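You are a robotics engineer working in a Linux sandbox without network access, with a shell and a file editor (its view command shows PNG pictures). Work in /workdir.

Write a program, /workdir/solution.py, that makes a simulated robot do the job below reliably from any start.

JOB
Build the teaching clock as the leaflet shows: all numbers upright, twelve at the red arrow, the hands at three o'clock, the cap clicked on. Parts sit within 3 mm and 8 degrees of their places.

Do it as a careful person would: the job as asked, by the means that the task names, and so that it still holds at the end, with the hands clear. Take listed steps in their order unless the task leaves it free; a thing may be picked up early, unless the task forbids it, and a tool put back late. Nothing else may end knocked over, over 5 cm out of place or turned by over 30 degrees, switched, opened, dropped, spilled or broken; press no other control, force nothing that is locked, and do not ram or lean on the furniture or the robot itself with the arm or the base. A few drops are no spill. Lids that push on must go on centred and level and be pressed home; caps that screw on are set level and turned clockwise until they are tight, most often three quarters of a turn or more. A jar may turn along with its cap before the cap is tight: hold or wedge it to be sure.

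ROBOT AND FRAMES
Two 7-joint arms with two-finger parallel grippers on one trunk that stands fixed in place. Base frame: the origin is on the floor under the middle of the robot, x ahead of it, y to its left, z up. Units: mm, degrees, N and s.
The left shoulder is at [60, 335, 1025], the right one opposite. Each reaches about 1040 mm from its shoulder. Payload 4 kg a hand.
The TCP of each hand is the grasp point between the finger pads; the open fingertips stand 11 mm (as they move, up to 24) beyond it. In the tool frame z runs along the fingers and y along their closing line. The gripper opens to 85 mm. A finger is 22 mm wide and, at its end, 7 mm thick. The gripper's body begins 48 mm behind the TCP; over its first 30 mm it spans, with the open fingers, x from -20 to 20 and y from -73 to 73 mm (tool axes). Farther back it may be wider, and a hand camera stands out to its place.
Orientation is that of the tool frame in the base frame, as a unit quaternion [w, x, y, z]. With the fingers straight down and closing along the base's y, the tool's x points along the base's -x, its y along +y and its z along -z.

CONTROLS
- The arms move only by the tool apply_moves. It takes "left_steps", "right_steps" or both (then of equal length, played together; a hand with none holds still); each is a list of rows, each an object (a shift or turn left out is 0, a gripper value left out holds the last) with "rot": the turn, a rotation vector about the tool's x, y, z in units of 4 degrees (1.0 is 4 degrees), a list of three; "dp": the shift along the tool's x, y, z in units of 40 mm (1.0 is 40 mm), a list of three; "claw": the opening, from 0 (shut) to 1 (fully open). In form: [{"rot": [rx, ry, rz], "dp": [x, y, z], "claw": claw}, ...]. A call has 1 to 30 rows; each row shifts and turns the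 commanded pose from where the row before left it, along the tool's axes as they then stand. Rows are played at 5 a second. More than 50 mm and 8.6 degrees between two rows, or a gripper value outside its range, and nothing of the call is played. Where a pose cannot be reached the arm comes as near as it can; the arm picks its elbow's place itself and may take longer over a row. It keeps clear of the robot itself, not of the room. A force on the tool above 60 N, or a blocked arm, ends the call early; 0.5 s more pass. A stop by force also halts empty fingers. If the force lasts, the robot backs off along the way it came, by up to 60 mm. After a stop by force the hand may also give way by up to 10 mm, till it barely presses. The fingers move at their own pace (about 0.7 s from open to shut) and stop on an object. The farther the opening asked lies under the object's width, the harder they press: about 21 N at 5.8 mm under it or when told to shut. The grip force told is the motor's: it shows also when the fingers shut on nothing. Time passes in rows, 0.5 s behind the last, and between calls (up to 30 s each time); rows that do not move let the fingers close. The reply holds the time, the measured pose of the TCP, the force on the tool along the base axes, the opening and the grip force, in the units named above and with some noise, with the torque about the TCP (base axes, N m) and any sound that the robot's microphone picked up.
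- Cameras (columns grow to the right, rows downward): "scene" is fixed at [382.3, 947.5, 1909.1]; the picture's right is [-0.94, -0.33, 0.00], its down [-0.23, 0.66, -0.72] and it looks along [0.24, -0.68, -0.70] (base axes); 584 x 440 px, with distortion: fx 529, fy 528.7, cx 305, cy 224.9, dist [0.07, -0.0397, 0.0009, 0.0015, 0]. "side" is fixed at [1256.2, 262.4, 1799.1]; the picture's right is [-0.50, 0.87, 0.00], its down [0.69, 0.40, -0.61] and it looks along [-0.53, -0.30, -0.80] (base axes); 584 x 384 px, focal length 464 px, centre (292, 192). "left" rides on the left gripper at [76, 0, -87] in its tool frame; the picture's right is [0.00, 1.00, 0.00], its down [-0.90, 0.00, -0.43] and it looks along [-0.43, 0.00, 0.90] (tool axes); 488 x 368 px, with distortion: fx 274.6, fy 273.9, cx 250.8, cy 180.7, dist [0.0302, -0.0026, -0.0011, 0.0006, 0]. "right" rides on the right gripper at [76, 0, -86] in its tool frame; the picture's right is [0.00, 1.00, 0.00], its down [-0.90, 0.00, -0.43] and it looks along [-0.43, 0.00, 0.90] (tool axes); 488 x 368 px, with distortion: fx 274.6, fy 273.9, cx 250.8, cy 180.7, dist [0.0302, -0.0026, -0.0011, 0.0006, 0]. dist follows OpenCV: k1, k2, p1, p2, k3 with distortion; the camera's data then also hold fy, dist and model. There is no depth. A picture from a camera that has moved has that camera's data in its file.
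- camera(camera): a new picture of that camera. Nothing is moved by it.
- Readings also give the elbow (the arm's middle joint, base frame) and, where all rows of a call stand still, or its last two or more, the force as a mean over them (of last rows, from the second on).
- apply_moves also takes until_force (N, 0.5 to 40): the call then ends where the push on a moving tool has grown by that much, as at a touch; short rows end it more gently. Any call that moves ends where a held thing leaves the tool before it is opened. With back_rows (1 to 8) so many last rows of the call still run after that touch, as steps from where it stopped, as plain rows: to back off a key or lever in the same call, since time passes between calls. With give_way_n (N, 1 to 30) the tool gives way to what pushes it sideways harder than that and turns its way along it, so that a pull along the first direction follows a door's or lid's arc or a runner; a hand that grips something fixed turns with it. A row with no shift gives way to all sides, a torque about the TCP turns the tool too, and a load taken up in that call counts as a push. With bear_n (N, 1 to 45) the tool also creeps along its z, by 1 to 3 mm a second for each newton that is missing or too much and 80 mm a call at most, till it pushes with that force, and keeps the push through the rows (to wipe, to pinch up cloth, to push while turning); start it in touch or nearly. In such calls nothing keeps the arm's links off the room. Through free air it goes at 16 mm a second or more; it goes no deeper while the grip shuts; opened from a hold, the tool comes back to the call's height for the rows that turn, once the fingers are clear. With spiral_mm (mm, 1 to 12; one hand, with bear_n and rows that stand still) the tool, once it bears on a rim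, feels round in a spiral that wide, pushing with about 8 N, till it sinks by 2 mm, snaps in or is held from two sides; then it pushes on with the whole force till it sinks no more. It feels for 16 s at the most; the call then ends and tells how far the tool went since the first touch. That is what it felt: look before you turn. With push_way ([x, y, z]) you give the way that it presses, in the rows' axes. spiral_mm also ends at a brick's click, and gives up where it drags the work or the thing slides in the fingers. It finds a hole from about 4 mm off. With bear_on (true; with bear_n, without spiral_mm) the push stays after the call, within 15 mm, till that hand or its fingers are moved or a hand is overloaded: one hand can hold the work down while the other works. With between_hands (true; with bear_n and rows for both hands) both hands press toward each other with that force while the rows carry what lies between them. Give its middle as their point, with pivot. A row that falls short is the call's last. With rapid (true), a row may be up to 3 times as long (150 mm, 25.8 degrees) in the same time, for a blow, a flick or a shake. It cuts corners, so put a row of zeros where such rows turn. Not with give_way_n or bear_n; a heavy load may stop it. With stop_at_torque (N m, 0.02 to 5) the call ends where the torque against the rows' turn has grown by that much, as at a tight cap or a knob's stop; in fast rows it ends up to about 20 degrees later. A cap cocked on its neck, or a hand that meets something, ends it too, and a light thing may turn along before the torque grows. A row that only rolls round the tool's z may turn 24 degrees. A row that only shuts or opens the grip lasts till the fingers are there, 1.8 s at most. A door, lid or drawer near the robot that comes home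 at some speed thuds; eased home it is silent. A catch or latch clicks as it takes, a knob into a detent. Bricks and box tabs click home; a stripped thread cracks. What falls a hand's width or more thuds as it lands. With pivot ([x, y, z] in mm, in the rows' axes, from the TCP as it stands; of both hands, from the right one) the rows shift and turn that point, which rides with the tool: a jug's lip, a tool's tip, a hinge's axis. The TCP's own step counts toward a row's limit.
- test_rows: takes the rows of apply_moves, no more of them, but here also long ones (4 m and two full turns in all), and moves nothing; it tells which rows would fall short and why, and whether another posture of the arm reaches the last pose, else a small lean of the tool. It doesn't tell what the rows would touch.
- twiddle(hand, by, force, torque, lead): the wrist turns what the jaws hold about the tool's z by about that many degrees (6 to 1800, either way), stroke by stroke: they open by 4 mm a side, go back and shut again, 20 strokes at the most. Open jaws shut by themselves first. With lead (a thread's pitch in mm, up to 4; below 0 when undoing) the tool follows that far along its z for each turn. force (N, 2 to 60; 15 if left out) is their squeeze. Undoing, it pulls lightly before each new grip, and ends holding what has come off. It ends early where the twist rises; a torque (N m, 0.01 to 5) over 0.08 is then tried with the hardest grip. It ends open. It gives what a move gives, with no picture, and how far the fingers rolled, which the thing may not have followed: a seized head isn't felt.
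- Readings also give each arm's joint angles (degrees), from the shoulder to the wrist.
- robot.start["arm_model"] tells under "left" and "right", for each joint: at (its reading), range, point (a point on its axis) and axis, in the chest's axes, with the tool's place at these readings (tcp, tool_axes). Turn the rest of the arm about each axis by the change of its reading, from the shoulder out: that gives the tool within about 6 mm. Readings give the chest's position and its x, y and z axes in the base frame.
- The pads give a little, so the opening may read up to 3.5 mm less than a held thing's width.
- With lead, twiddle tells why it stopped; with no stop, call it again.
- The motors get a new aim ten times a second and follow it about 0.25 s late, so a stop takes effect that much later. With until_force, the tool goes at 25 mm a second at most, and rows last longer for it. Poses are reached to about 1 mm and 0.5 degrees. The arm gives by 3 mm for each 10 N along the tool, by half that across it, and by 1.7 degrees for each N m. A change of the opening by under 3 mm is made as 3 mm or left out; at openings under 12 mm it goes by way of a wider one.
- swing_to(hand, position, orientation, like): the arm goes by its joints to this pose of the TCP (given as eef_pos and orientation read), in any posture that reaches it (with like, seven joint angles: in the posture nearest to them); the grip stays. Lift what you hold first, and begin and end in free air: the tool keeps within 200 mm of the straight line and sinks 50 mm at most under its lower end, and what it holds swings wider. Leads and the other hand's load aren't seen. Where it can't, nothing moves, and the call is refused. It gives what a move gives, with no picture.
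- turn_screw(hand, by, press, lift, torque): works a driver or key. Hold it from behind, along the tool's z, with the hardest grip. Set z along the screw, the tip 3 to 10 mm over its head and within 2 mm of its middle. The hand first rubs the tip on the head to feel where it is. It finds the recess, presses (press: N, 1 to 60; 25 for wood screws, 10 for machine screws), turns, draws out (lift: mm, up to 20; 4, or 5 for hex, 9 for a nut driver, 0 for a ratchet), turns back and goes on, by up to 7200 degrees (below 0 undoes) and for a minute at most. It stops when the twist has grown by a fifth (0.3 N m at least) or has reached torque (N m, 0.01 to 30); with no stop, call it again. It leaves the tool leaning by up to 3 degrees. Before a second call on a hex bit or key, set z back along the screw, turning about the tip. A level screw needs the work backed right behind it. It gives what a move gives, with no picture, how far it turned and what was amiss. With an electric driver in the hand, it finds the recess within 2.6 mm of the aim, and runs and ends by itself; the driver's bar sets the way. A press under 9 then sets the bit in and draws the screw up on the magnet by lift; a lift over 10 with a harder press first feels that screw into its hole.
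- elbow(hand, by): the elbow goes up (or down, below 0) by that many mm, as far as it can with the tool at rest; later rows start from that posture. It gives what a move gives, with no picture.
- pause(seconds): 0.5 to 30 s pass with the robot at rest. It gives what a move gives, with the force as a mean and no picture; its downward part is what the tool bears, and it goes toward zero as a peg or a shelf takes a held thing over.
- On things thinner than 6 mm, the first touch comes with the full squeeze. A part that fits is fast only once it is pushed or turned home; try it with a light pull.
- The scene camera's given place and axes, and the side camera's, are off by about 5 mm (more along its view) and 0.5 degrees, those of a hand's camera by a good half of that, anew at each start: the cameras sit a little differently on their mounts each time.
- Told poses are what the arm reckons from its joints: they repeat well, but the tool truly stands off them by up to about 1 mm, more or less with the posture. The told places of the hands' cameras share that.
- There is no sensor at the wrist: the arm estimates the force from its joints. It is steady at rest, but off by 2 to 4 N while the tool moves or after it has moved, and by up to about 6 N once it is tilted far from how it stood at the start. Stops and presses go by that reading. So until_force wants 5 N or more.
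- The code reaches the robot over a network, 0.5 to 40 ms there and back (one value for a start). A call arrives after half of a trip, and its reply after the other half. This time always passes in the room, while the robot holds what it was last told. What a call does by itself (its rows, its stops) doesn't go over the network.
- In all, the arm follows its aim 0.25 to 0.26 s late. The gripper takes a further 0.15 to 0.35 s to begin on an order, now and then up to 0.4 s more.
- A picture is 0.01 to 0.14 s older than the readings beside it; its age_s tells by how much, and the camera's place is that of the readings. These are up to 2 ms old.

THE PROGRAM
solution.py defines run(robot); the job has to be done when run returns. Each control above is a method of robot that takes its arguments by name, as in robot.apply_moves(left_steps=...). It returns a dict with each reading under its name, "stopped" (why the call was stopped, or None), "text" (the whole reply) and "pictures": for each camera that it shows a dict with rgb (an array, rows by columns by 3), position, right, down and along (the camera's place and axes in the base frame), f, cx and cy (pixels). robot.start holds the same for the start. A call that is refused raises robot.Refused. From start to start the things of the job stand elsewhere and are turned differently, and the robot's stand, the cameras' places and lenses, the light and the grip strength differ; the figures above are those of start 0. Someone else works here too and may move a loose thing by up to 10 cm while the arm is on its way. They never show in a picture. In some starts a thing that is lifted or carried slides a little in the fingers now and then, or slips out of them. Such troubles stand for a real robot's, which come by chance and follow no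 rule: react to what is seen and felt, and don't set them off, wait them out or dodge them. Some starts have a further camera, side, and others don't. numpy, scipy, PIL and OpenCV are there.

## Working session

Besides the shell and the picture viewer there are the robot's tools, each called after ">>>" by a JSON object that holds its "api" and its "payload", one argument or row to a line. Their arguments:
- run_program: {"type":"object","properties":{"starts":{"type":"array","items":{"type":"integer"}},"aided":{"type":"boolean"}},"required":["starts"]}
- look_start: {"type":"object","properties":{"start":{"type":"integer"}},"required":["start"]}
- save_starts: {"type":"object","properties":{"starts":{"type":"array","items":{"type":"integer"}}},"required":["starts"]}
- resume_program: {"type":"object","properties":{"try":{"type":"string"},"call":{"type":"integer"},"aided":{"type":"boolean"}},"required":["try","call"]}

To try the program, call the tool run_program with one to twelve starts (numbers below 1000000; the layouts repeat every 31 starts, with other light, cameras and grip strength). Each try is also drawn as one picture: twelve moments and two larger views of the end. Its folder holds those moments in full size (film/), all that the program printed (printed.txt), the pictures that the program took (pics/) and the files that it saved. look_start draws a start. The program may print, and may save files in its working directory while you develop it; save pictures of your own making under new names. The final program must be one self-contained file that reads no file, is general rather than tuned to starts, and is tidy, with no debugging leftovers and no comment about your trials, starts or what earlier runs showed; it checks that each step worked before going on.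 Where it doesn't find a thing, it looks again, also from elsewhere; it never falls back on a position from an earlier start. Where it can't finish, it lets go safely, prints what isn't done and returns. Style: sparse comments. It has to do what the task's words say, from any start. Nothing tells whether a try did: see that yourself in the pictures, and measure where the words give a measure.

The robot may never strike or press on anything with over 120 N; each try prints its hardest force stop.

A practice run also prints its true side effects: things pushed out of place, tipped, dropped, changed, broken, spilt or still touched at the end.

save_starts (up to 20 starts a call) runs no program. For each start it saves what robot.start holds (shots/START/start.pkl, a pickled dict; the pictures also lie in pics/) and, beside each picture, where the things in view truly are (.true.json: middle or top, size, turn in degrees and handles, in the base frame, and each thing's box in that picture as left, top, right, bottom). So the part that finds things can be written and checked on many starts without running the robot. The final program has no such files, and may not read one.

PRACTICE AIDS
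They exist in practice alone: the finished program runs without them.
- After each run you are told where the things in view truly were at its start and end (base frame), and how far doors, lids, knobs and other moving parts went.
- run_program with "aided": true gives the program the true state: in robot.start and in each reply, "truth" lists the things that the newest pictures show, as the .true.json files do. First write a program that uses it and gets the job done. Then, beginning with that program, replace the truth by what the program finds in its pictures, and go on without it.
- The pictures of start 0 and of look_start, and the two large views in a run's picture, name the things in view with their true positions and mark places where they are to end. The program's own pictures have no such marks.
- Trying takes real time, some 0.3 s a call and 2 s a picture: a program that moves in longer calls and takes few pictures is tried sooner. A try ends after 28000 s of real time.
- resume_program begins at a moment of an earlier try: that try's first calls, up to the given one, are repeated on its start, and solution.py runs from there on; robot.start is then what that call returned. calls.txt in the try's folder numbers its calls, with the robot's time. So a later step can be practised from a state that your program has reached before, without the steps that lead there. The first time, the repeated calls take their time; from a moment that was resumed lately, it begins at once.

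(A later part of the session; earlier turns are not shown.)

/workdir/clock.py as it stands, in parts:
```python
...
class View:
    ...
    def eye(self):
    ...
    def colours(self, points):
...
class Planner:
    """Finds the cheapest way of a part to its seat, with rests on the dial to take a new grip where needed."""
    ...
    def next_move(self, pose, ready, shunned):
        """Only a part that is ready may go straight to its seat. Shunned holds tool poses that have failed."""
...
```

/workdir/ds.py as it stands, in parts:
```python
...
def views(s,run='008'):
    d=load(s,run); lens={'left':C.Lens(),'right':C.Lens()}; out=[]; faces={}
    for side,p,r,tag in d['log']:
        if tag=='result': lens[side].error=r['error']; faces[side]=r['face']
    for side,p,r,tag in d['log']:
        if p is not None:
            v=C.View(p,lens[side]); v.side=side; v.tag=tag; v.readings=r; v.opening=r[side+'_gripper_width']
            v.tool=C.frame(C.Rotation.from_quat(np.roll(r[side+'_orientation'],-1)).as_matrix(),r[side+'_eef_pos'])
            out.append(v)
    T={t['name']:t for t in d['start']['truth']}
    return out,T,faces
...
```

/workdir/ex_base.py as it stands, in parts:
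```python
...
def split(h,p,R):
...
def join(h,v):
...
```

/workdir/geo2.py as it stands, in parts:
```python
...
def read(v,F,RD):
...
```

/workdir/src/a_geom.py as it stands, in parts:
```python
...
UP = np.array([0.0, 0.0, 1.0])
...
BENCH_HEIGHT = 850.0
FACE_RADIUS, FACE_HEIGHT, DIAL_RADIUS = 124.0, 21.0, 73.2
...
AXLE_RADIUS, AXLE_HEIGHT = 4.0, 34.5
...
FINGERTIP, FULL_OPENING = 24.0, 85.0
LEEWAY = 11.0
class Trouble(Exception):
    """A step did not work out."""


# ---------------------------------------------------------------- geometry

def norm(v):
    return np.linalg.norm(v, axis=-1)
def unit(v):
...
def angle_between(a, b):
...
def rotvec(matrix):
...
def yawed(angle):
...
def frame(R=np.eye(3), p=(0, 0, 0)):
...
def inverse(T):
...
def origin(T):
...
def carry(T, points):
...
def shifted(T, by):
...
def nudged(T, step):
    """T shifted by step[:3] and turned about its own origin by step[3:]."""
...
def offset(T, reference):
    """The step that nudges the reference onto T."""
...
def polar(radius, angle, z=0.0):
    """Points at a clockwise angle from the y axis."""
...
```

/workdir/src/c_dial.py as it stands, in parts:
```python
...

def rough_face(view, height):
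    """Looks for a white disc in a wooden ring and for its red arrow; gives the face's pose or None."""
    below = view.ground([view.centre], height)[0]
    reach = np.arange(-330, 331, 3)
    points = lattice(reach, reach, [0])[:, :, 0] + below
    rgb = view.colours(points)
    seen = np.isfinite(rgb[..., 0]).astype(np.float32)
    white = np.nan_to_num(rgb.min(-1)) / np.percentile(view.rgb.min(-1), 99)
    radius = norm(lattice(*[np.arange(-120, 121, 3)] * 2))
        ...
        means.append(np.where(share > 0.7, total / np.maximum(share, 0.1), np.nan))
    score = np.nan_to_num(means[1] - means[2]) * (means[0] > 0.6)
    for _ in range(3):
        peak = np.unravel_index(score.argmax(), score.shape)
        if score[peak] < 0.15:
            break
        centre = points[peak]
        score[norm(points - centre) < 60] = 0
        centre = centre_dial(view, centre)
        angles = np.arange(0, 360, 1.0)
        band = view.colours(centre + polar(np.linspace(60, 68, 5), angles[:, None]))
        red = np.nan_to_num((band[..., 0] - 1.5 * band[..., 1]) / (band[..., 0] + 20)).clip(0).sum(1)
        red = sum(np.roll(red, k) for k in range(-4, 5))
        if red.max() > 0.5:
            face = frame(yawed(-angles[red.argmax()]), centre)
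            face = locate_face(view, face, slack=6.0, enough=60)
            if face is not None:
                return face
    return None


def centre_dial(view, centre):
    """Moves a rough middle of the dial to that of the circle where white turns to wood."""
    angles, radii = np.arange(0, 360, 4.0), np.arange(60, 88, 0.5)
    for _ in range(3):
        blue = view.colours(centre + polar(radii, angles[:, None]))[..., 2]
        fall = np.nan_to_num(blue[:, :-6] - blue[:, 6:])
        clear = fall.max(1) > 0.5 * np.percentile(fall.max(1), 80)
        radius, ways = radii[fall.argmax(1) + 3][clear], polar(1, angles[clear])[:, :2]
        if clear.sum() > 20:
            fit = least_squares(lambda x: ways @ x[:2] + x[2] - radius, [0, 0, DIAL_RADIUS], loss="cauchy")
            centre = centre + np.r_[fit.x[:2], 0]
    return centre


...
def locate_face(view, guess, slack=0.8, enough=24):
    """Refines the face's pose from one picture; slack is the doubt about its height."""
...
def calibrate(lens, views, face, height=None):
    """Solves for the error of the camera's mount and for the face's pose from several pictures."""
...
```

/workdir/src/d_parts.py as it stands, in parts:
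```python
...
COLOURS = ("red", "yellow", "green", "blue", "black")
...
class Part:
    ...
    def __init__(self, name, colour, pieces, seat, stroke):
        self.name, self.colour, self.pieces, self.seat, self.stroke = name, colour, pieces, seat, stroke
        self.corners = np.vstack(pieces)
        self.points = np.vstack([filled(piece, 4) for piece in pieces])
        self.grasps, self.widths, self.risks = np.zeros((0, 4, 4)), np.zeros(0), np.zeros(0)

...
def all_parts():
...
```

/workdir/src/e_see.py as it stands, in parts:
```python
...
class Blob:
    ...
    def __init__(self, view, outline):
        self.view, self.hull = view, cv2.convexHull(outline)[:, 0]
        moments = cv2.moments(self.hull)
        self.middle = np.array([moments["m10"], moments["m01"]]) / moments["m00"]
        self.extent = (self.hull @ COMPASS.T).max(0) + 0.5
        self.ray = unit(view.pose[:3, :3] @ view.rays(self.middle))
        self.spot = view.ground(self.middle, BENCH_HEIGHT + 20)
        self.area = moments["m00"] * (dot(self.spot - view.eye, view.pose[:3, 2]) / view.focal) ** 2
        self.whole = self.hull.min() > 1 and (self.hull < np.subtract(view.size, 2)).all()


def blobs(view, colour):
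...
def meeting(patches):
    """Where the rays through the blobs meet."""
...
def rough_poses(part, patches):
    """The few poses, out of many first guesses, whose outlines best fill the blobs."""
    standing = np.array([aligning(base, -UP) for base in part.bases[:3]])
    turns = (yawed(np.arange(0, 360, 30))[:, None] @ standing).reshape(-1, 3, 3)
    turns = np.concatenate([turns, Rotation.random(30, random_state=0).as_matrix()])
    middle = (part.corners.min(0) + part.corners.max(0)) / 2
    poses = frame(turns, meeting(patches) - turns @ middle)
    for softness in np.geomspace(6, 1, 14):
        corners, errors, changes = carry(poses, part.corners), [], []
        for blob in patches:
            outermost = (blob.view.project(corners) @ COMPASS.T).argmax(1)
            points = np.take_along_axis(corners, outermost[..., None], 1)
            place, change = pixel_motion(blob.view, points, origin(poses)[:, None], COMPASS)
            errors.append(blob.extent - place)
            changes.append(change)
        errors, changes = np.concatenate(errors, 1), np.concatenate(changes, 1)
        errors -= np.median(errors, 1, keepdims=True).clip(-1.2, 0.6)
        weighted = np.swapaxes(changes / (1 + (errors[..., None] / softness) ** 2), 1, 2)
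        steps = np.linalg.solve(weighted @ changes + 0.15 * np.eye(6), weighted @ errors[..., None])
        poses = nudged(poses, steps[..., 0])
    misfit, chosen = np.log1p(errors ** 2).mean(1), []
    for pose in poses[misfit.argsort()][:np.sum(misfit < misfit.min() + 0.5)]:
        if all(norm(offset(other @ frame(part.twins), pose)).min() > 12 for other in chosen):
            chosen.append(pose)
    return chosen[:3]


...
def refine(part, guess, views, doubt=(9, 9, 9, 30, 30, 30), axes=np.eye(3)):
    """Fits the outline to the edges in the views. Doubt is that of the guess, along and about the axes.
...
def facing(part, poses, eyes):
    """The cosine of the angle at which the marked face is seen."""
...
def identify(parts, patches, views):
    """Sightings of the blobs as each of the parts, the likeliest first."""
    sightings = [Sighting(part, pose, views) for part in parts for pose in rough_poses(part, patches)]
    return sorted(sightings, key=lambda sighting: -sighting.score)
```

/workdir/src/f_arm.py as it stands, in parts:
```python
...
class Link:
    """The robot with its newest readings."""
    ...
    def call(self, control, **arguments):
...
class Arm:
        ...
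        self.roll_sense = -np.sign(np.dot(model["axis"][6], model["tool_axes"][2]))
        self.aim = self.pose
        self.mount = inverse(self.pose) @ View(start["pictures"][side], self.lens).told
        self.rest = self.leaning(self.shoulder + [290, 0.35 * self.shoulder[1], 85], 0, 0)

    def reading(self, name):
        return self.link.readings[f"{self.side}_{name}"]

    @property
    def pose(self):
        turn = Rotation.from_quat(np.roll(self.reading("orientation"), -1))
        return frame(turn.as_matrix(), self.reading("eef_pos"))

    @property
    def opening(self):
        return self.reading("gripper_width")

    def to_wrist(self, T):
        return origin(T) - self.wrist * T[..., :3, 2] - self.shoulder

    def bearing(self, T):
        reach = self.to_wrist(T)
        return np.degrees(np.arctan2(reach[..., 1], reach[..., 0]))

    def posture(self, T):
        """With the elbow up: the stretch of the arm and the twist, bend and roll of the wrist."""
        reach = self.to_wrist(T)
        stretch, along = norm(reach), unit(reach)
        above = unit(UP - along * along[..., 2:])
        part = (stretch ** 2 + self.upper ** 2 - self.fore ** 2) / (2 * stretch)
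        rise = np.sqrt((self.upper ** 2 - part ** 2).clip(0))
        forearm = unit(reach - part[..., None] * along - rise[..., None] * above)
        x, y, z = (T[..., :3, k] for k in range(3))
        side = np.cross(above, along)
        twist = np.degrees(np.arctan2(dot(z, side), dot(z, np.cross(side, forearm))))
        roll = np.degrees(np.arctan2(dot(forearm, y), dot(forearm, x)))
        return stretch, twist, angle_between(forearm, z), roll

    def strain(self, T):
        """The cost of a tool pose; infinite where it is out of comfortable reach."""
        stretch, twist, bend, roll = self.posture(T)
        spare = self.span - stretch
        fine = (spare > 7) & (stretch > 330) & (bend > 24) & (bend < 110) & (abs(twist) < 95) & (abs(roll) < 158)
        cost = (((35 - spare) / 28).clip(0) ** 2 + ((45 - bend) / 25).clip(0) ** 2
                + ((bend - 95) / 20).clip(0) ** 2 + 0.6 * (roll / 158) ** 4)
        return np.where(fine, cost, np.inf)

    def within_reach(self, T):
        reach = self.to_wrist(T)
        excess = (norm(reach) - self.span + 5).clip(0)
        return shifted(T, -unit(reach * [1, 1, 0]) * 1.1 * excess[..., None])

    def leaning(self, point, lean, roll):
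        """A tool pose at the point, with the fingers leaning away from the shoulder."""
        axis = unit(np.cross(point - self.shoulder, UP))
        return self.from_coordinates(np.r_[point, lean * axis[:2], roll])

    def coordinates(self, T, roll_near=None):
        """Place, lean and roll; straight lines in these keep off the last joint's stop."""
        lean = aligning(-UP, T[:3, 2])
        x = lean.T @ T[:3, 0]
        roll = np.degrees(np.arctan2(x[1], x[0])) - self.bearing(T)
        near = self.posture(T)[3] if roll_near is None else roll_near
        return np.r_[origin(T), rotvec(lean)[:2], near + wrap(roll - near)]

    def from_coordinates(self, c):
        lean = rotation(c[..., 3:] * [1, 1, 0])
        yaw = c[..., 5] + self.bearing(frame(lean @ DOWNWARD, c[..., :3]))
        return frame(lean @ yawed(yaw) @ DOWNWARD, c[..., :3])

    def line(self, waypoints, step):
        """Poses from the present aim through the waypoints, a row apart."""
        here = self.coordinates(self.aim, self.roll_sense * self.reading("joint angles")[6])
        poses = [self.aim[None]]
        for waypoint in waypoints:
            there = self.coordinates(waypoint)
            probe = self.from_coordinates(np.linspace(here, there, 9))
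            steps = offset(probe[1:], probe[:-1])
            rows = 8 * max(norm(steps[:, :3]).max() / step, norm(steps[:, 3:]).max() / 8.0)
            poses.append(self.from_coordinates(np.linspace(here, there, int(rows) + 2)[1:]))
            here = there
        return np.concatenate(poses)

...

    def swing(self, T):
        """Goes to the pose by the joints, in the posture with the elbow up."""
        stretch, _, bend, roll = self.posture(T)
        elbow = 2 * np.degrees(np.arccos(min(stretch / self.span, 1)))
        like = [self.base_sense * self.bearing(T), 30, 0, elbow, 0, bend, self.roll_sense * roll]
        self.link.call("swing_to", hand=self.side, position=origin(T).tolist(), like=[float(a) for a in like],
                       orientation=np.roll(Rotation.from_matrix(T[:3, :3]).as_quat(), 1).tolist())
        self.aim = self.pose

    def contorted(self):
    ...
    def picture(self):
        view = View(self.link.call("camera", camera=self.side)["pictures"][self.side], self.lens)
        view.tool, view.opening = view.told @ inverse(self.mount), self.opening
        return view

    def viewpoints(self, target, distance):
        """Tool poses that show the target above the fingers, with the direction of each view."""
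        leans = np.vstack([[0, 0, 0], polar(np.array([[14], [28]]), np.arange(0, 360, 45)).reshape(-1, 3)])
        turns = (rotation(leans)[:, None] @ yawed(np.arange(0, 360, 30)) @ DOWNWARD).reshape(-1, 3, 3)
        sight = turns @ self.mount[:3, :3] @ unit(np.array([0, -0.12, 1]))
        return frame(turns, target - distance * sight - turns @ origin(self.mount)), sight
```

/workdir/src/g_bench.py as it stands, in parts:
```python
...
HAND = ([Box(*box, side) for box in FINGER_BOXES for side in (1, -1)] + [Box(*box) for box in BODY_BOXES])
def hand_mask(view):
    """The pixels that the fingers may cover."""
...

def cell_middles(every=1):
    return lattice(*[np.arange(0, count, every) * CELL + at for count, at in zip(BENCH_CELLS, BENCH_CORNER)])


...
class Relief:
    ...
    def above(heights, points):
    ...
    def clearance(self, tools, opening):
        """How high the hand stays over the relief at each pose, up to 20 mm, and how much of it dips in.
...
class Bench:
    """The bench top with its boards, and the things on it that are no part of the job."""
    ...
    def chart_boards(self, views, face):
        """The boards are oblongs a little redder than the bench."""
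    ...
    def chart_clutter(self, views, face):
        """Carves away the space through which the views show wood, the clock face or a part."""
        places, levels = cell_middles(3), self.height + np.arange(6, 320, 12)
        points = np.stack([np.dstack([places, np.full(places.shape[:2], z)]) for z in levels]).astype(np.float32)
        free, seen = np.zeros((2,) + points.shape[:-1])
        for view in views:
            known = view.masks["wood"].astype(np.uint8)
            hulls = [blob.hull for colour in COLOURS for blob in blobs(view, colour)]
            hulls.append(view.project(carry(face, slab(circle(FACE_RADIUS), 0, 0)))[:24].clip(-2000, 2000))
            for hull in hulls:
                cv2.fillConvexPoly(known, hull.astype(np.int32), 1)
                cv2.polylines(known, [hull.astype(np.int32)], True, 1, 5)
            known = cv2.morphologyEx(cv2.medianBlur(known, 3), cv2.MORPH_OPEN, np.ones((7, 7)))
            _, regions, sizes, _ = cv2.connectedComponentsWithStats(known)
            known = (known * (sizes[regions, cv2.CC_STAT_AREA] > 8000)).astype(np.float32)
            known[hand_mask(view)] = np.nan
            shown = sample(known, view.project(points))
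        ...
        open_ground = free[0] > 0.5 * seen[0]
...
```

```bash
cd /workdir && python3 - <<'E'
p='src/f_arm.py'; s=open(p).read()
a=s.index('    def line(self'); b=s.index('    def swing(self')
s=s[:a]+'''    @property
    def here(self):
        return self.coordinates(self.aim, self.roll_sense * self.reading("joint angles")[6])

    def line(self, waypoints, step):
        """Poses from the present aim through waypoints in coordinates, a row apart."""
        corners = np.array([self.here, *waypoints])
        fine = np.vstack([corners[:1], *np.linspace(corners[:-1], corners[1:], 21, axis=1)[:, 1:]])
        poses = self.from_coordinates(fine)
        steps = offset(poses[1:], poses[:-1])
        rows = np.r_[0, np.cumsum(np.maximum(norm(steps[:, :3]) / step, norm(steps[:, 3:]) / 8.0) + 1e-6)]
        evenly = np.linspace(0, rows[-1], int(rows[-1]) + 2)
        return self.from_coordinates(np.column_stack([np.interp(evenly, rows, column) for column in fine.T]))

    def play(self, poses, opening=None, **options):
        """Plays the poses as rows; gives the reason if the robot stopped early."""
        rows = []
        for step in inverse(poses[:-1]) @ poses[1:]:
            rows.append({"dp": (origin(step) / 40).tolist(), "rot": (rotvec(step[:3, :3]) / 4).tolist()})
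        if opening is not None:
            rows[0]["claw"] = float(np.clip(opening / FULL_OPENING, 0, 1))
        for first in range(0, len(rows), 30):
            reply = self.link.call("apply_moves", **{f"{self.side}_steps": rows[first:first + 30]}, **options)
            if reply["stopped"]:
                self.aim = self.pose
                return reply["stopped"]
        if norm(offset(self.pose, poses[-1])) > 3 and not options:
            self.link.call("pause", seconds=0.5)
        self.aim = self.pose if norm(offset(self.pose, poses[-1])) > 4 else poses[-1]
        return None

    def move(self, goal, step=45, **options):
        """A short straight move."""
        return self.play(self.line([self.coordinates(goal, self.here[5])], step), **options)

    def shift(self, by, **options):
        return self.move(shifted(self.aim, by), **options)

    def steer(self, goal):
        """Moves until the readings agree with the pose."""
        for _ in range(4):
            error = offset(goal, self.pose)
            if norm(error[:3]) < 0.35 and norm(error[3:]) < 0.35:
                return
            if stopped := self.move(nudged(self.aim, error), step=12):
                raise Trouble(stopped)
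        if norm(offset(goal, self.pose)) > 2:
            raise Trouble("the arm does not get to its place")

    def grip(self, opening):
        self.play(np.array([self.aim] * 2), opening)

'''+s[b:]
s=s.replace('''        view.tool, view.opening = view.told @ inverse(self.mount), self.opening
''','''        view.tool, view.opening = view.told @ inverse(self.mount), self.opening
        view.hidden = hand_mask(view)
''')
s=s.replace('''        sight = turns @ self.mount[:3, :3] @ unit(np.array([0, -0.12, 1]))
        return frame(turns, target - distance * sight - turns @ origin(self.mount)), sight
''','''        return self.regarding(target, distance, turns)

    def regarding(self, target, distance, turns):
        sight = turns @ self.mount[:3, :3] @ unit(np.array([0, -0.15, 1]))
        return frame(turns, target - distance * sight - turns @ origin(self.mount))
''').replace('''"""Tool poses that show the target above the fingers, with the direction of each view."""''','''"""Tool poses that show the target above the fingers."""''')
open(p,'w').write(s)

p='src/g_bench.py'; s=open(p).read()
s=s.replace("known[hand_mask(view)] = np.nan","known[view.hidden] = np.nan")
s=s.replace('''def cell_middles''','''def hand_bottom(tools, opening):
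    boxes = [(box, box.placed(tools, opening)) for box in HAND]
    return np.min([placed[..., 2, 3] - abs(placed[..., 2, :3]) @ box.half for box, placed in boxes], 0)


def cell_middles''')
open(p,'w').write(s)

p='src/e_see.py'; s=open(p).read()
s=s.replace('''        self.whole = self.hull.min() > 1 and (self.hull < np.subtract(view.size, 2)).all()
''','''        self.whole = (self.hull.min() > 1 and (self.hull < np.subtract(view.size, 2)).all()
                      and not view.hidden[self.hull[:, 1], self.hull[:, 0]].any())
''')
s=s.replace('''    return sorted(sightings, key=lambda sighting: -sighting.score)
''','''    best = max(sightings, key=lambda sighting: sighting.score)
    best.scores = {part: max(s.score for s in sightings if s.part is part) for part in parts}
    return best
''').replace('"""Sightings of the blobs as each of the parts, the likeliest first."""','"""The likeliest sighting of the blobs, with the scores of all the parts that they might be."""')
open(p,'w').write(s)

p='src/c_dial.py'; s=open(p).read()
a=s.index("        centre = centre_dial(view, centre)\n"); b=s.index("def centre_dial")
s=s[:a]+'''        centre = centre_dial(view, centre)
        turn = arrow_turn(view, centre)
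        turn = usual_turn if turn is None else turn
        face = None if turn is None else locate_face(view, frame(turn, centre), slack, enough=50)
        if face is not None:
            return face
    return None


def arrow_turn(view, centre):
    """The turn of the face that the red arrow gives: a red patch on the dial with no red around it."""
    angles = np.arange(0, 360, 1.0)
    rgb = view.colours(centre + polar(np.array([52, 55, 61, 63, 65, 67, 76, 79]), angles[:, None]))
    red = np.nan_to_num((rgb[..., 0] - 1.6 * rgb[..., 1]) / (rgb[..., 0] + 20) * 5).clip(0, 1)
    arrow, beyond = (sum(np.roll(red[:, rings].mean(1), k) for k in range(-4, 5))
                     for rings in ([2, 3, 4, 5], [0, 1, 6, 7]))
    score = arrow - 2 * beyond - np.roll(arrow, 11) - np.roll(arrow, -11)
    if score.max() < 2:
        return None
    near = score.argmax() + np.arange(-7, 8)
    return yawed(-np.average(near, weights=red[near % 360, 2:6].sum(1)))


'''+s[b:]
s=s.replace("def rough_face(view, height):","def rough_face(view, height, slack=6.0, usual_turn=None):")
open(p,'w').write(s)
s=open('ds.py').read()
s=s.replace("            out.append(v)","            v.hidden=C.hand_mask(v); out.append(v)")
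open('ds.py','w').write(s)
E
cat > src/i_job.py <<'E'
# ---------------------------------------------------------------- the job

class Clockmaker:
    def __init__(self, robot):
        self.link = Link(robot)
        self.arms = [Arm(self.link, side) for side in ("left", "right")]
        self.arm, self.bench, self.face = self.arms[1], Bench(BENCH_HEIGHT), None
        self.parts, self.mounted, self.loose = all_parts(), [], []
        self.held, self.shunned = None, []

    # moving

    def relief(self, without=None):
        """What is in the way, apart from whatever lies at the given place."""
        placed = [(thing.part, thing.pose) for thing in self.loose if thing.fit > 0.6 or thing.part.colour != "black"]
        placed += [(part, self.face @ part.seat) for part in self.mounted]
        return self.bench.relief(self.face, [(part, pose) for part, pose in placed if without is None
                                             or part in self.mounted or norm(origin(pose) - without) > 17])

    def use(self, arm):
        if arm is not self.arm:
            self.travel(self.arm.rest)
            self.arm = arm

    def raised(self, tools):
        """The poses lifted until the hand and its load pass over the axle."""
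        bottom = hand_bottom(tools, self.arm.opening)
        if self.held:
            part, grip = self.held
            bottom = np.minimum(bottom, carry(tools @ grip, part.corners)[..., 2].min(-1))
        lift = (self.bench.height + FACE_HEIGHT + AXLE_HEIGHT + 14 - bottom).clip(0)
        return self.arm.within_reach(shifted(tools, np.multiply.outer(lift, UP)))

    def route(self, goal):
        """Waypoints to the goal that keep over the clock, off the clutter and away from a straight wrist."""
        arm = self.arm
        start, end = arm.here, arm.coordinates(goal)
        middle, place = (start + end) / 2, np.arange(6) < 3
        withdrawn = middle * [1, 1, 1, 0, 0, 1] + [-90, 0, 70, 0, 0, 0]
        routes = []
        for detour, via in enumerate((middle, np.where(place, middle, start), np.where(place, middle, end), withdrawn)):
            way = np.vstack([np.linspace(start, via, 6), np.linspace(via, end, 6)[1:]])
            poses = self.raised(arm.from_coordinates(way))
            way[:, :3] = origin(poses)
            _, _, bend, roll = arm.posture(poses)
            awkward = (20 - bend).clip(0).max() + (abs(roll) - 165).clip(0).max()
            dips = self.bench.clutter.clearance(poses, arm.opening)[1].max()
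            routes.append((awkward + 3 * dips ** 0.5 + 0.5 * detour, way))
        close = norm(start[:3] - end[:3]) < 25 and norm(start[3:] - end[3:]) < 10
        return [end] if close else [*min(routes, key=lambda route: route[0])[1], end]

    def travel(self, goal, opening=None):
        arm = self.arm
        for _ in range(2):
            if stopped := arm.play(arm.line(self.route(goal), 45), opening):
                raise Trouble(stopped)
            if arm.contorted():
                self.lift()
                arm.swing(self.raised(shifted(goal, 70 * UP)))
            if norm(offset(arm.pose, goal)) < 5:
                return
        raise Trouble("the arm does not get to its place")

    def lift(self):
        if stopped := self.arm.move(self.raised(self.arm.aim)):
            raise Trouble(stopped)

    # looking

    def look(self, target, distance, tilt, arms=None, unlike=(), merit=None):
        """Takes a picture of the target, at about that tilt and from another side than the views given."""
        relief, options = self.relief(without=target), []
        for arm in arms or self.arms:
            tools = arm.viewpoints(target, distance)
            eyes = origin(tools @ arm.mount)
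            sight = target + unit(eyes - target)[:, None] * np.arange(15, 150, 5)[:, None]
            cost = (arm.strain(tools) + 2.0 * (arm is not self.arm) + norm(origin(tools) - origin(arm.aim)) / 200
                    + abs(arm.posture(tools)[3] - arm.posture(arm.aim)[3]) / 90
                    + abs(angle_between(eyes - target, UP) - tilt) / 8
                    + 2 * self.bench.clutter.clearance(tools, FULL_OPENING)[1] ** 0.5
                    + 20 - relief.clearance(tools, FULL_OPENING)[0]
                    + 4 * (relief.above(relief.narrow, sight).min(1) < 0)
                    + 3 * (relief.above(self.bench.clutter.exact, sight).min(1) < 0))
            for view in unlike:
                cost += (55 - angle_between(eyes - target, view.eye - target)).clip(0) / 8
            if merit:
                cost -= merit(eyes)
            options.append((cost.min(), arm, tools[cost.argmin()]))
        cost, arm, tool = min(options, key=lambda option: option[0])
        if not np.isfinite(cost):
            raise Trouble("the camera cannot get there")
        self.use(arm)
        self.travel(tool, FULL_OPENING)
        return arm.picture()

    def search_face(self, slack):
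        """Finds the clock face from high up, near where it was or else anywhere before the robot."""
        height = self.bench.height + FACE_HEIGHT
        around, turn = ([640, 0, height], None) if self.face is None else (origin(self.face), self.face[:3, :3])
        for x, y in ((0, 0), (0, 160), (0, -160), (70, 60), (-70, -60), (0, 320), (0, -320)):
            arms = [self.arm] if self.held else None
            view = self.look(np.add(around, [x, y, 0]), 360, 10, arms)
            face = rough_face(view, height, slack, turn)
            if face is not None:
                self.face = face
                return
        raise Trouble("the clock face is not to be seen")

    def see_face(self, view):
        """Brings the face's pose up to date; tells whether the view showed it."""
        face = locate_face(view, self.face, slack=0.3, enough=45)
        if face is None or norm(offset(face, self.face)) > 3:
            face = rough_face(view, self.face[2, 3], 0.3, self.face[:3, :3])
        if face is not None:
            self.face = frame(face[:3, :3], np.r_[face[:2, 3], self.face[2, 3]])
        return face is not None

    def fingertips(self, point):
        """The most upright pose of the arm at work that puts the lowest edge of its shut fingers on the point."""
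        tools = np.array([self.arm.leaning(point, lean, 0) for lean in range(0, 50, 3)])
        tools = shifted(tools, -FINGERTIP * tools[:, :3, 2] + 11 * abs(tools[:, 2, :1]) * UP)
        return tools[(self.arm.strain(shifted(tools, 40 * UP)) + 0.05 * np.arange(len(tools))).argmin()]

    def touch_dial(self):
        """The height of the dial by touch."""
        arm = self.arm
        tool = self.fingertips(origin(self.face) + 40 * unit((arm.shoulder - origin(self.face)) * [1, 1, 0]))
        self.travel(shifted(tool, 18 * UP), opening=0)
        arm.grip(0)
        touched = arm.shift(-36 * UP, step=2, until_force=6)
        height = hand_bottom(arm.pose, 0)
        self.lift()
        if not touched:
            raise Trouble("the dial is not where it was seen")
        return height

    def calibrate_camera(self):
        """Gives the pictures of the dial from which the camera's mount was measured."""
        arm, views = self.arm, []
        for roll in (-100, 0, 100):
            if roll == 0:
                height = self.touch_dial()
            turn = arm.leaning(origin(self.face), 22, roll)[:3, :3]
            self.travel(arm.within_reach(arm.regarding(origin(self.face), 235, turn)), FULL_OPENING)
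            views.append(arm.picture())
        self.face = calibrate(arm.lens, views, self.face, height)
        self.bench = Bench(self.face[2, 3] - FACE_HEIGHT)
        return views

    def scan(self, arm, wide):
        """Pictures of the bench on one arm's side of the clock."""
        places = [(-70, 190), (90, 190), (90, 340), (-70, 340), (0, 450)]
        if wide:
            places = [(-90, 40), (40, 0), (170, 60), (170, 250), (0, 260), (-110, 270), (-80, 460), (130, 470)]
        views = []
        for x, y in places:
            target = origin(self.face) + [x, y * np.sign(arm.shoulder[1]), -10]
            outer = y > 400
            try:
                views.append(self.look(target, 340, 25 if outer else 10, [arm],
                                       merit=lambda eyes: -outer * abs(eyes[:, 1] - self.face[1, 3]) / 40))
            except Trouble as trouble:
                print(f"A view of the bench is left out: {trouble}.")
        return views

    def candidates(self, colour):
        return [part for part in self.parts if part.colour == colour and part not in self.mounted]

    def take_stock(self, views):
        """Lists the loose things in the views that may be parts."""
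        self.loose = []
        for colour in filter(self.candidates, COLOURS):
            seats = [origin(self.face @ part.seat) for part in self.mounted if part.colour == colour]
            left = [blob for view in views for blob in blobs(view, colour)
                    if all(norm((blob.spot - seat)[:2]) > 26 for seat in seats)]
            left.sort(key=lambda blob: norm(blob.spot - blob.view.eye))
            while left:
                near = [blob for blob in left if norm(blob.spot - left[0].spot) < 19]
                left = [blob for blob in left if blob not in near]
                thing = identify(self.candidates(colour), near[:3], [blob.view for blob in near[:3]])
                if thing.fit > 0.4 and abs(thing.pose[2, 3] - self.bench.height - 25) < 35:
                    self.loose.append(thing)

    def prepare(self):
        """Measures both cameras against the dial, and charts the bench."""
        for arm in self.arms:
            if arm.contorted():
                arm.swing(arm.rest)
        self.travel(self.arm.rest)
        self.arm, views = self.arms[0], []
        for arm in self.arms:
            for attempt in range(4):
                try:
                    if self.face is None or attempt:
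                        self.search_face(slack=6.0)
                    self.use(arm)
                    views += self.calibrate_camera()
                    break
                except Trouble as trouble:
                    print(f"The {arm.side} camera is not measured yet: {trouble}.")
            else:
                raise Trouble(f"the {arm.side} camera could not be measured")
            views += self.scan(arm, wide=False)
        self.bench.chart_boards(views, self.face)
        self.bench.chart_clutter(views, self.face)
        self.take_stock(views)

    def survey(self, wide):
        self.search_face(slack=0.3)
        first = [self.arm] + [arm for arm in self.arms if arm is not self.arm]
        views = [view for arm in first for view in self.scan(arm, wide)]
        self.bench.chart_boards(views, self.face)
        self.take_stock(views)

    def inspect(self, colour, spot):
        """Looks at a thing from several sides until its pose and mark are clear; None if it is no part."""
        views, patches, thing = [], [], None
        for _ in range(5):
            merit = None
            if thing and len(thing.open):
                def merit(eyes):
                    squareness = facing(thing.part, thing.open[:, None], eyes)
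                    return 12 * (squareness - 0.2).clip(0, 0.35).mean(0) / 0.35
            views.append(self.look(spot, 215, 33, unlike=views, merit=merit))
            misses = [(norm(np.cross(blob.ray, spot - blob.view.eye)), blob) for blob in blobs(views[-1], colour)]
            miss, blob = min(misses, key=lambda pair: pair[0], default=(np.inf, None))
            if miss < (15 if len(patches) > 1 else 28):
                patches.append(blob)
                spot = meeting(patches)
            elif len(views) > len(patches) + 1 and len(patches) < 2:
                return None
            if len(patches) > 1:
                thing = identify(self.candidates(colour), patches, views)
                unseen = [pose for pose in thing.open if facing(thing.part, pose, origin(pose) + 99 * UP) > -0.5]
                if thing.fit > 0.68 and (not unseen or len(thing.open) == 1):
                    break
        return thing if thing and thing.fit > 0.5 else None

    def find(self, part):
        for search in range(3):
            if search:
                self.survey(wide=search > 1)
            things = [thing for thing in self.loose if part in thing.scores]
            for thing in sorted(things, key=lambda thing: -thing.scores[part]):
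                if search == 0 and thing.scores[part] < thing.score - 0.25:
                    break
                seen = self.inspect(part.colour, carry(thing.pose, thing.part.middle[None])[0])
                self.loose.remove(thing)
                if seen:
                    self.loose.append(seen)
                    if seen.part is part:
                        return seen
        raise Lost("it is not to be seen")

    # handling

    def pick(self, thing, move):
        part, arm = thing.part, move.arm
        self.use(arm)
        tool = move.source @ move.grasp
        away = 35 * unit(UP - tool[:3, 1] * tool[2, 1])
        self.travel(shifted(tool, away), move.width + LEEWAY)
        pose, fit = refine(part, move.source, [arm.picture()], (1, 1, 0.03, 0.01, 0.01, 0.2))
        if fit < 0.45 or norm(offset(pose, move.source)) > 6:
            raise Trouble("it no longer lies where it was seen")
        tool = pose @ move.grasp
        arm.steer(shifted(tool, away))
        arm.shift(-away, step=5, until_force=8)
        if norm(origin(arm.pose) - origin(tool)) > 2:
            self.shunned.append(tool)
            raise Trouble("the fingers met something on the way down")
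        arm.grip(0)
        if not -4.5 < arm.opening - move.width < 2.5:
            self.shunned.append(tool)
            arm.grip(move.width + LEEWAY)
            raise Trouble("the fingers did not get hold of it")
        self.held = part, shifted(inverse(move.grasp), origin(inverse(arm.pose) @ tool) * [1, 0, 1])
        self.loose.remove(thing)

    def see_held(self, view):
        """Brings the pose of the part in the fingers up to date."""
        part, grip = self.held
        guess = view.tool @ grip
        pose, fit = refine(part, guess, [view], (1, 1, 0.3, 0.02, 0.02, 0.3))
        for turn in (0, -20, 20) if fit < 0.75 else (0,):
            slid = nudged(pose, np.r_[0, 0, 0, turn * view.tool[:3, 1]])
            slid, slid_fit = refine(part, slid, [view], (9, 1, 9, 0.3, 30, 0.3), view.tool[:3, :3])
            if slid_fit > fit + 0.07:
                pose, fit = slid, slid_fit
        if fit < 0.4:
            raise Trouble("it is not seen in the fingers")
        self.held = part, inverse(view.tool) @ pose
        return fit

    def bring(self, target, height):
        """Carries the part to that height over a target in the face's frame, looking at the dial on the way."""
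        arm = self.arm
        for attempt in range(3):
            turn = (self.face @ target @ inverse(self.held[1]))[:3, :3]
            self.travel(self.raised(arm.regarding(origin(self.face), 200 + 60 * attempt, turn)))
            view = arm.picture()
            self.see_held(view)
            if not self.see_face(view):
                continue
            self.travel(shifted(self.tool_for(target, height), height * UP))
            self.see_held(arm.picture())
            return
        raise Trouble("the dial is not to be seen")

    def tool_for(self, target, height):
        """The tool's pose that holds the part at a target in the face's frame, if that pose is free."""
        tool = self.face @ target @ inverse(self.held[1])
        if not np.isfinite(self.arm.strain(shifted(tool, height * UP))):
            raise Trouble("its place is out of reach")
        if self.relief().clearance(tool[None], self.arm.opening + LEEWAY)[0] < -1:
            raise Trouble("it sits so in the fingers that they would touch the clock")
        return tool

    def release(self):
        self.arm.grip(self.arm.opening + LEEWAY)
        self.held = None
        self.lift()

    def set_down(self, thing, tool):
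        """Lowers the part until it touches, and notes where it is."""
        arm, (part, grip) = self.arm, self.held
        arm.move(shifted(tool, -2 * UP), step=4, until_force=7)
        thing.pose = arm.pose @ grip
        self.loose.append(thing)
        self.release()

    def insert(self, seat):
        """Lowers the part home, trying a little to each side where it meets a rim."""
        arm, part = self.arm, self.held[0]
        for aside in np.vstack([[0, 0, 0], polar(np.array([[1.3], [2.6]]), np.array([90, 270, 0, 180])).reshape(-1, 3)]):
            tool = self.tool_for(seat, 0)
            arm.steer(shifted(tool, tool[:3, :3] @ aside * [1, 1, 0] + (part.stroke + 2.5) * UP))
            arm.shift(-(part.stroke + 4) * UP, step=3, until_force=8)
            short = arm.pose[2, 3] - tool[2, 3]
            self.note("insert", part.name, aside, short, offset(arm.pose, tool))
            if short < part.stroke - 6:
                return self.release()
            arm.shift((part.stroke + 8 - short) * UP, step=12)
            self.see_held(arm.picture())
        raise Trouble("it does not go home")

    def note(self, *words):
        pass

    def carry_once(self, part):
        """Takes the part to its seat or to a rest on the way; tells whether it is in its seat."""
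        thing = self.find(part)
        sure = thing.read or isinstance(part, Cap) and len(thing.open) == 1
        ready = sure and (isinstance(part, Block) or thing.pose[2, 2] > 0.999)
        planner = Planner(self.arms, part, self.face, self.relief(without=origin(thing.pose)), self.bench.clutter)
        move = planner.next_move(thing.pose, ready, self.shunned)
        self.note("plan", part.name, move, thing, planner.total)
        target = inverse(self.face) @ move.target
        self.pick(thing, move)
        try:
            if move.final:
                self.bring(target, part.stroke + 10)
                self.insert(target)
            else:
                self.bring(target, 25)
                self.set_down(thing, self.tool_for(target, 0))
        except Trouble:
            self.put_back(thing, move)
            raise
        return move.final

    def put_back(self, thing, move):
        """Returns the part to where it was taken; if it has fallen, notes where to look for it."""
        arm = self.arm
        self.link.call("pause", seconds=1)
        if self.held and arm.opening > 12:
            try:
                tool = move.source @ move.grasp
                self.travel(shifted(tool, 30 * UP))
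                return self.set_down(thing, shifted(tool, -6 * UP))
            except Trouble:
                pass
        self.held = None
        thing.pose = frame(p=np.r_[(arm.pose @ inverse(move.grasp))[:2, 3], self.bench.height + 22])
        self.loose.append(thing)

    def mount(self, part):
        self.shunned = []
        for _ in range(9):
            try:
                if self.carry_once(part):
                    self.mounted.append(part)
                    return
            except Lost as trouble:
                return print(f"The {part.name} is left out: {trouble}.")
            except Trouble as trouble:
                print(f"The {part.name} needs another try: {trouble}.")


E
python3 - <<'E'
p='/workdir/src/a_geom.py'; s=open(p).read()
s=s.replace('''    """A step did not work out."""
''','''    """A step did not work out."""


class Lost(Trouble):
    """A part is nowhere to be seen."""
''')
open(p,'w').write(s)
p='/workdir/src/d_parts.py'; s=open(p).read()
s=s.replace('''        self.points = np.vstack([filled''','''        self.middle = (self.corners.min(0) + self.corners.max(0)) / 2
        self.points = np.vstack([filled''')
open(p,'w').write(s)
p='/workdir/src/e_see.py'; s=open(p).read()
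s=s.replace('''    middle = (part.corners.min(0) + part.corners.max(0)) / 2
    poses = frame(turns, meeting(patches) - turns @ middle)''','''    poses = frame(turns, meeting(patches) - turns @ part.middle)''')
open(p,'w').write(s)
E
cat > dev.py <<'E'

# ======== development harness
import pickle as _pickle, time as _time, traceback as _tb, builtins as _bi
np.set_printoptions(precision=1,suppress=True,linewidth=200)
_LOG=[]; _TXT=[]; _STATE={}
def _clock():
    c=_STATE.get('c'); return c.link.readings['clock'] if c else 0
def say(*a):
    _TXT.append(f'[{_clock():.0f} #{len(_LOG)}] '+' '.join(f'{x:.2f}' if isinstance(x,(float,np.floating)) else str(x) for x in a))
def print(*a):
    say('PRINT',*a); _bi.print(f'[{_clock():.0f}]',*a)
class _Spy:
    def __init__(s,robot): s.r=robot; s.start=robot.start; s.Refused=robot.Refused
    def __getattr__(s,n):
        def f(**k):
            r=getattr(s.r,n)(**k); _LOG.append((n,k,r))
            if r.get('stopped'): say('  stop:',r['stopped'][:110])
            for line in r['text'].split('\n'):
                if 'sound' in line.lower() or 'heard' in line.lower(): say('  text:',line[:120])
            return r
        return f
def _wrap(cls,name,after):
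    old=getattr(cls,name)
    def new(self,*a,**k):
        before=dict(self.__dict__); r=old(self,*a,**k); after(self,r,before,*a,**k); return r
    setattr(cls,name,new)
def _note(self,*w):
    if w[0]=='plan':
        _,name,m,t,total=w; A=m.source@m.grasp; B=m.target@m.grasp
        say('PLAN',name,m.arm.side,'w%.0f tilt %.0f lean %.0f->%.0f cost %.1f'%(m.width,angle_between(t.pose[:3,2],UP),angle_between(A[:3,2],-UP),angle_between(B[:3,2],-UP),total),'tip',carry(m.grasp,np.array([[0,0,24.]]))[0],'FINAL' if m.final else 'rest')
    else: say(*w)
Clockmaker.note=_note
_wrap(Clockmaker,'see_face',lambda s,r,b,*a: say('face',r,offset(s.face,b['face'])[[0,1,5]]))
_wrap(Clockmaker,'see_held',lambda s,r,b,*a: say('held',r,offset(s.held[1],b['held'][1]),'open',s.arm.opening))
_wrap(Clockmaker,'inspect',lambda s,r,b,*a: say('inspect',*((r.part.name,r.fit,r.score,r.read,len(r.open),origin(r.pose),'tilt %.0f'%angle_between(r.pose[:3,2],UP)) if r else (None,)),a))
_wrap(Clockmaker,'calibrate_camera',lambda s,r,b: say('calib',s.arm.side,offset(s.face,np.eye(4)),offset(s.arm.lens.error,np.eye(4))))
_wrap(Clockmaker,'take_stock',lambda s,r,b,*a: say('stock',' | '.join('%s %.2f %s'%(t.part.name,t.score,origin(t.pose).round()) for t in s.loose)))
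def dev_run(robot,job):
    c=Clockmaker(_Spy(robot)); _STATE['c']=c; t0=_time.time()
    try: job(c)
    except Exception: say(_tb.format_exc()); _bi.print(_tb.format_exc()[-900:])
    finally:
        say('END real %.0f'%(_time.time()-t0))
        open('dev.txt','w').write('\n'.join(_TXT)+'\n')
        _pickle.dump(dict(start=robot.start,log=_LOG,lens=[a.lens.error for a in c.arms],face=c.face),open('log.pkl','wb'))
E
cat > ex1.py <<'E'
def _job(c):
    c.prepare()
    for i in (0,1,2,12,13):
        c.mount(c.parts[i])
def run(robot): dev_run(robot,_job)
E
./build.sh dev.py ex1.py; python3 -c "import solution"
```

```text
(no output)
```

>>> {"api": "run_program", "payload": {
  "starts": [0],
  "aided": true
}}

```text
start 0: the program ran to its end; ended at 428 s after 353 calls; force stops 0; side effects: none; picture: runs/009_start0/film.png
truly, at the start (base frame, mm): teaching clock face middle [666.0, 49.0, 878.0], turned -93.0 degrees; number seven block middle [586.0, 427.0, 872.0], turned -146.0 degrees; number two block middle [676.0, 343.0, 872.0], turned -48.0 degrees; number twelve block middle [719.0, 209.0, 863.0], turned 17.0 degrees; number nine block middle [793.0, 242.0, 872.0], turned -102.0 degrees; number four block middle [756.0, 290.0, 872.0], turned 69.0 degrees; number five block middle [543.0, 362.0, 860.0], turned 144.0 degrees; number one block middle [638.0, -122.0, 872.0], turned -34.0 degrees; number ten block middle [634.0, -337.0, 872.0], turned -103.0 degrees; number six block middle [695.0, -292.0, 872.0], turned 104.0 degrees; number eleven block middle [748.0, -337.0, 872.0], turned 16.0 degrees; number three block middle [559.0, -273.0, 868.0], turned -128.0 degrees; number eight block middle [693.0, -219.0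, 872.0], turned 136.0 degrees; hour hand middle [777.0, 412.0, 865.0], turned -72.0 degrees; minute hand middle [741.0, -154.0, 865.0], turned -87.0 degrees; axle cap middle [796.0, -280.0, 867.0], turned 166.0 degrees
truly, at the end (base frame, mm): teaching clock face middle [666.0, 49.0, 878.0], turned -93.0 degrees; number seven block middle [586.0, 427.0, 872.0], turned -146.0 degrees; number two block middle [709.0, -35.0, 874.0], turned -92.0 degrees; number twelve block middle [719.0, 209.0, 863.0], turned 17.0 degrees; number nine block middle [793.0, 242.0, 872.0], turned -102.0 degrees; number four block middle [756.0, 290.0, 872.0], turned 69.0 degrees; number five block middle [543.0, 362.0, 860.0], turned 144.0 degrees; number one block middle [745.0, -2.0, 874.0], turned -92.0 degrees; number ten block middle [634.0, -337.0, 872.0], turned -103.0 degrees; number six block middle [695.0, -292.0, 872.0], turned 104.0 degrees; number eleven block middle [748.0, -337.0, 872.0], turned 16.0 degrees; number three block middle [662.0, -45.0, 874.0], turned -92.0 degrees; number eight block middle [693.0, -219.0, 872.0], turned 136.0 degrees; hour hand middle [665.0, 38.0, 877.0], turned 178.0 degrees; minute hand middle [689.0, 48.0, 889.0], turned -93.0 degrees; axle cap middle [796.0, -280.0, 867.0], turned 166.0 degrees
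[223] The block 3 needs another try: its place is out of reach.
[280] The hour hand needs another try: it no longer lies where it was seen.
[389] The minute hand needs another try: its place is out of reach.
```

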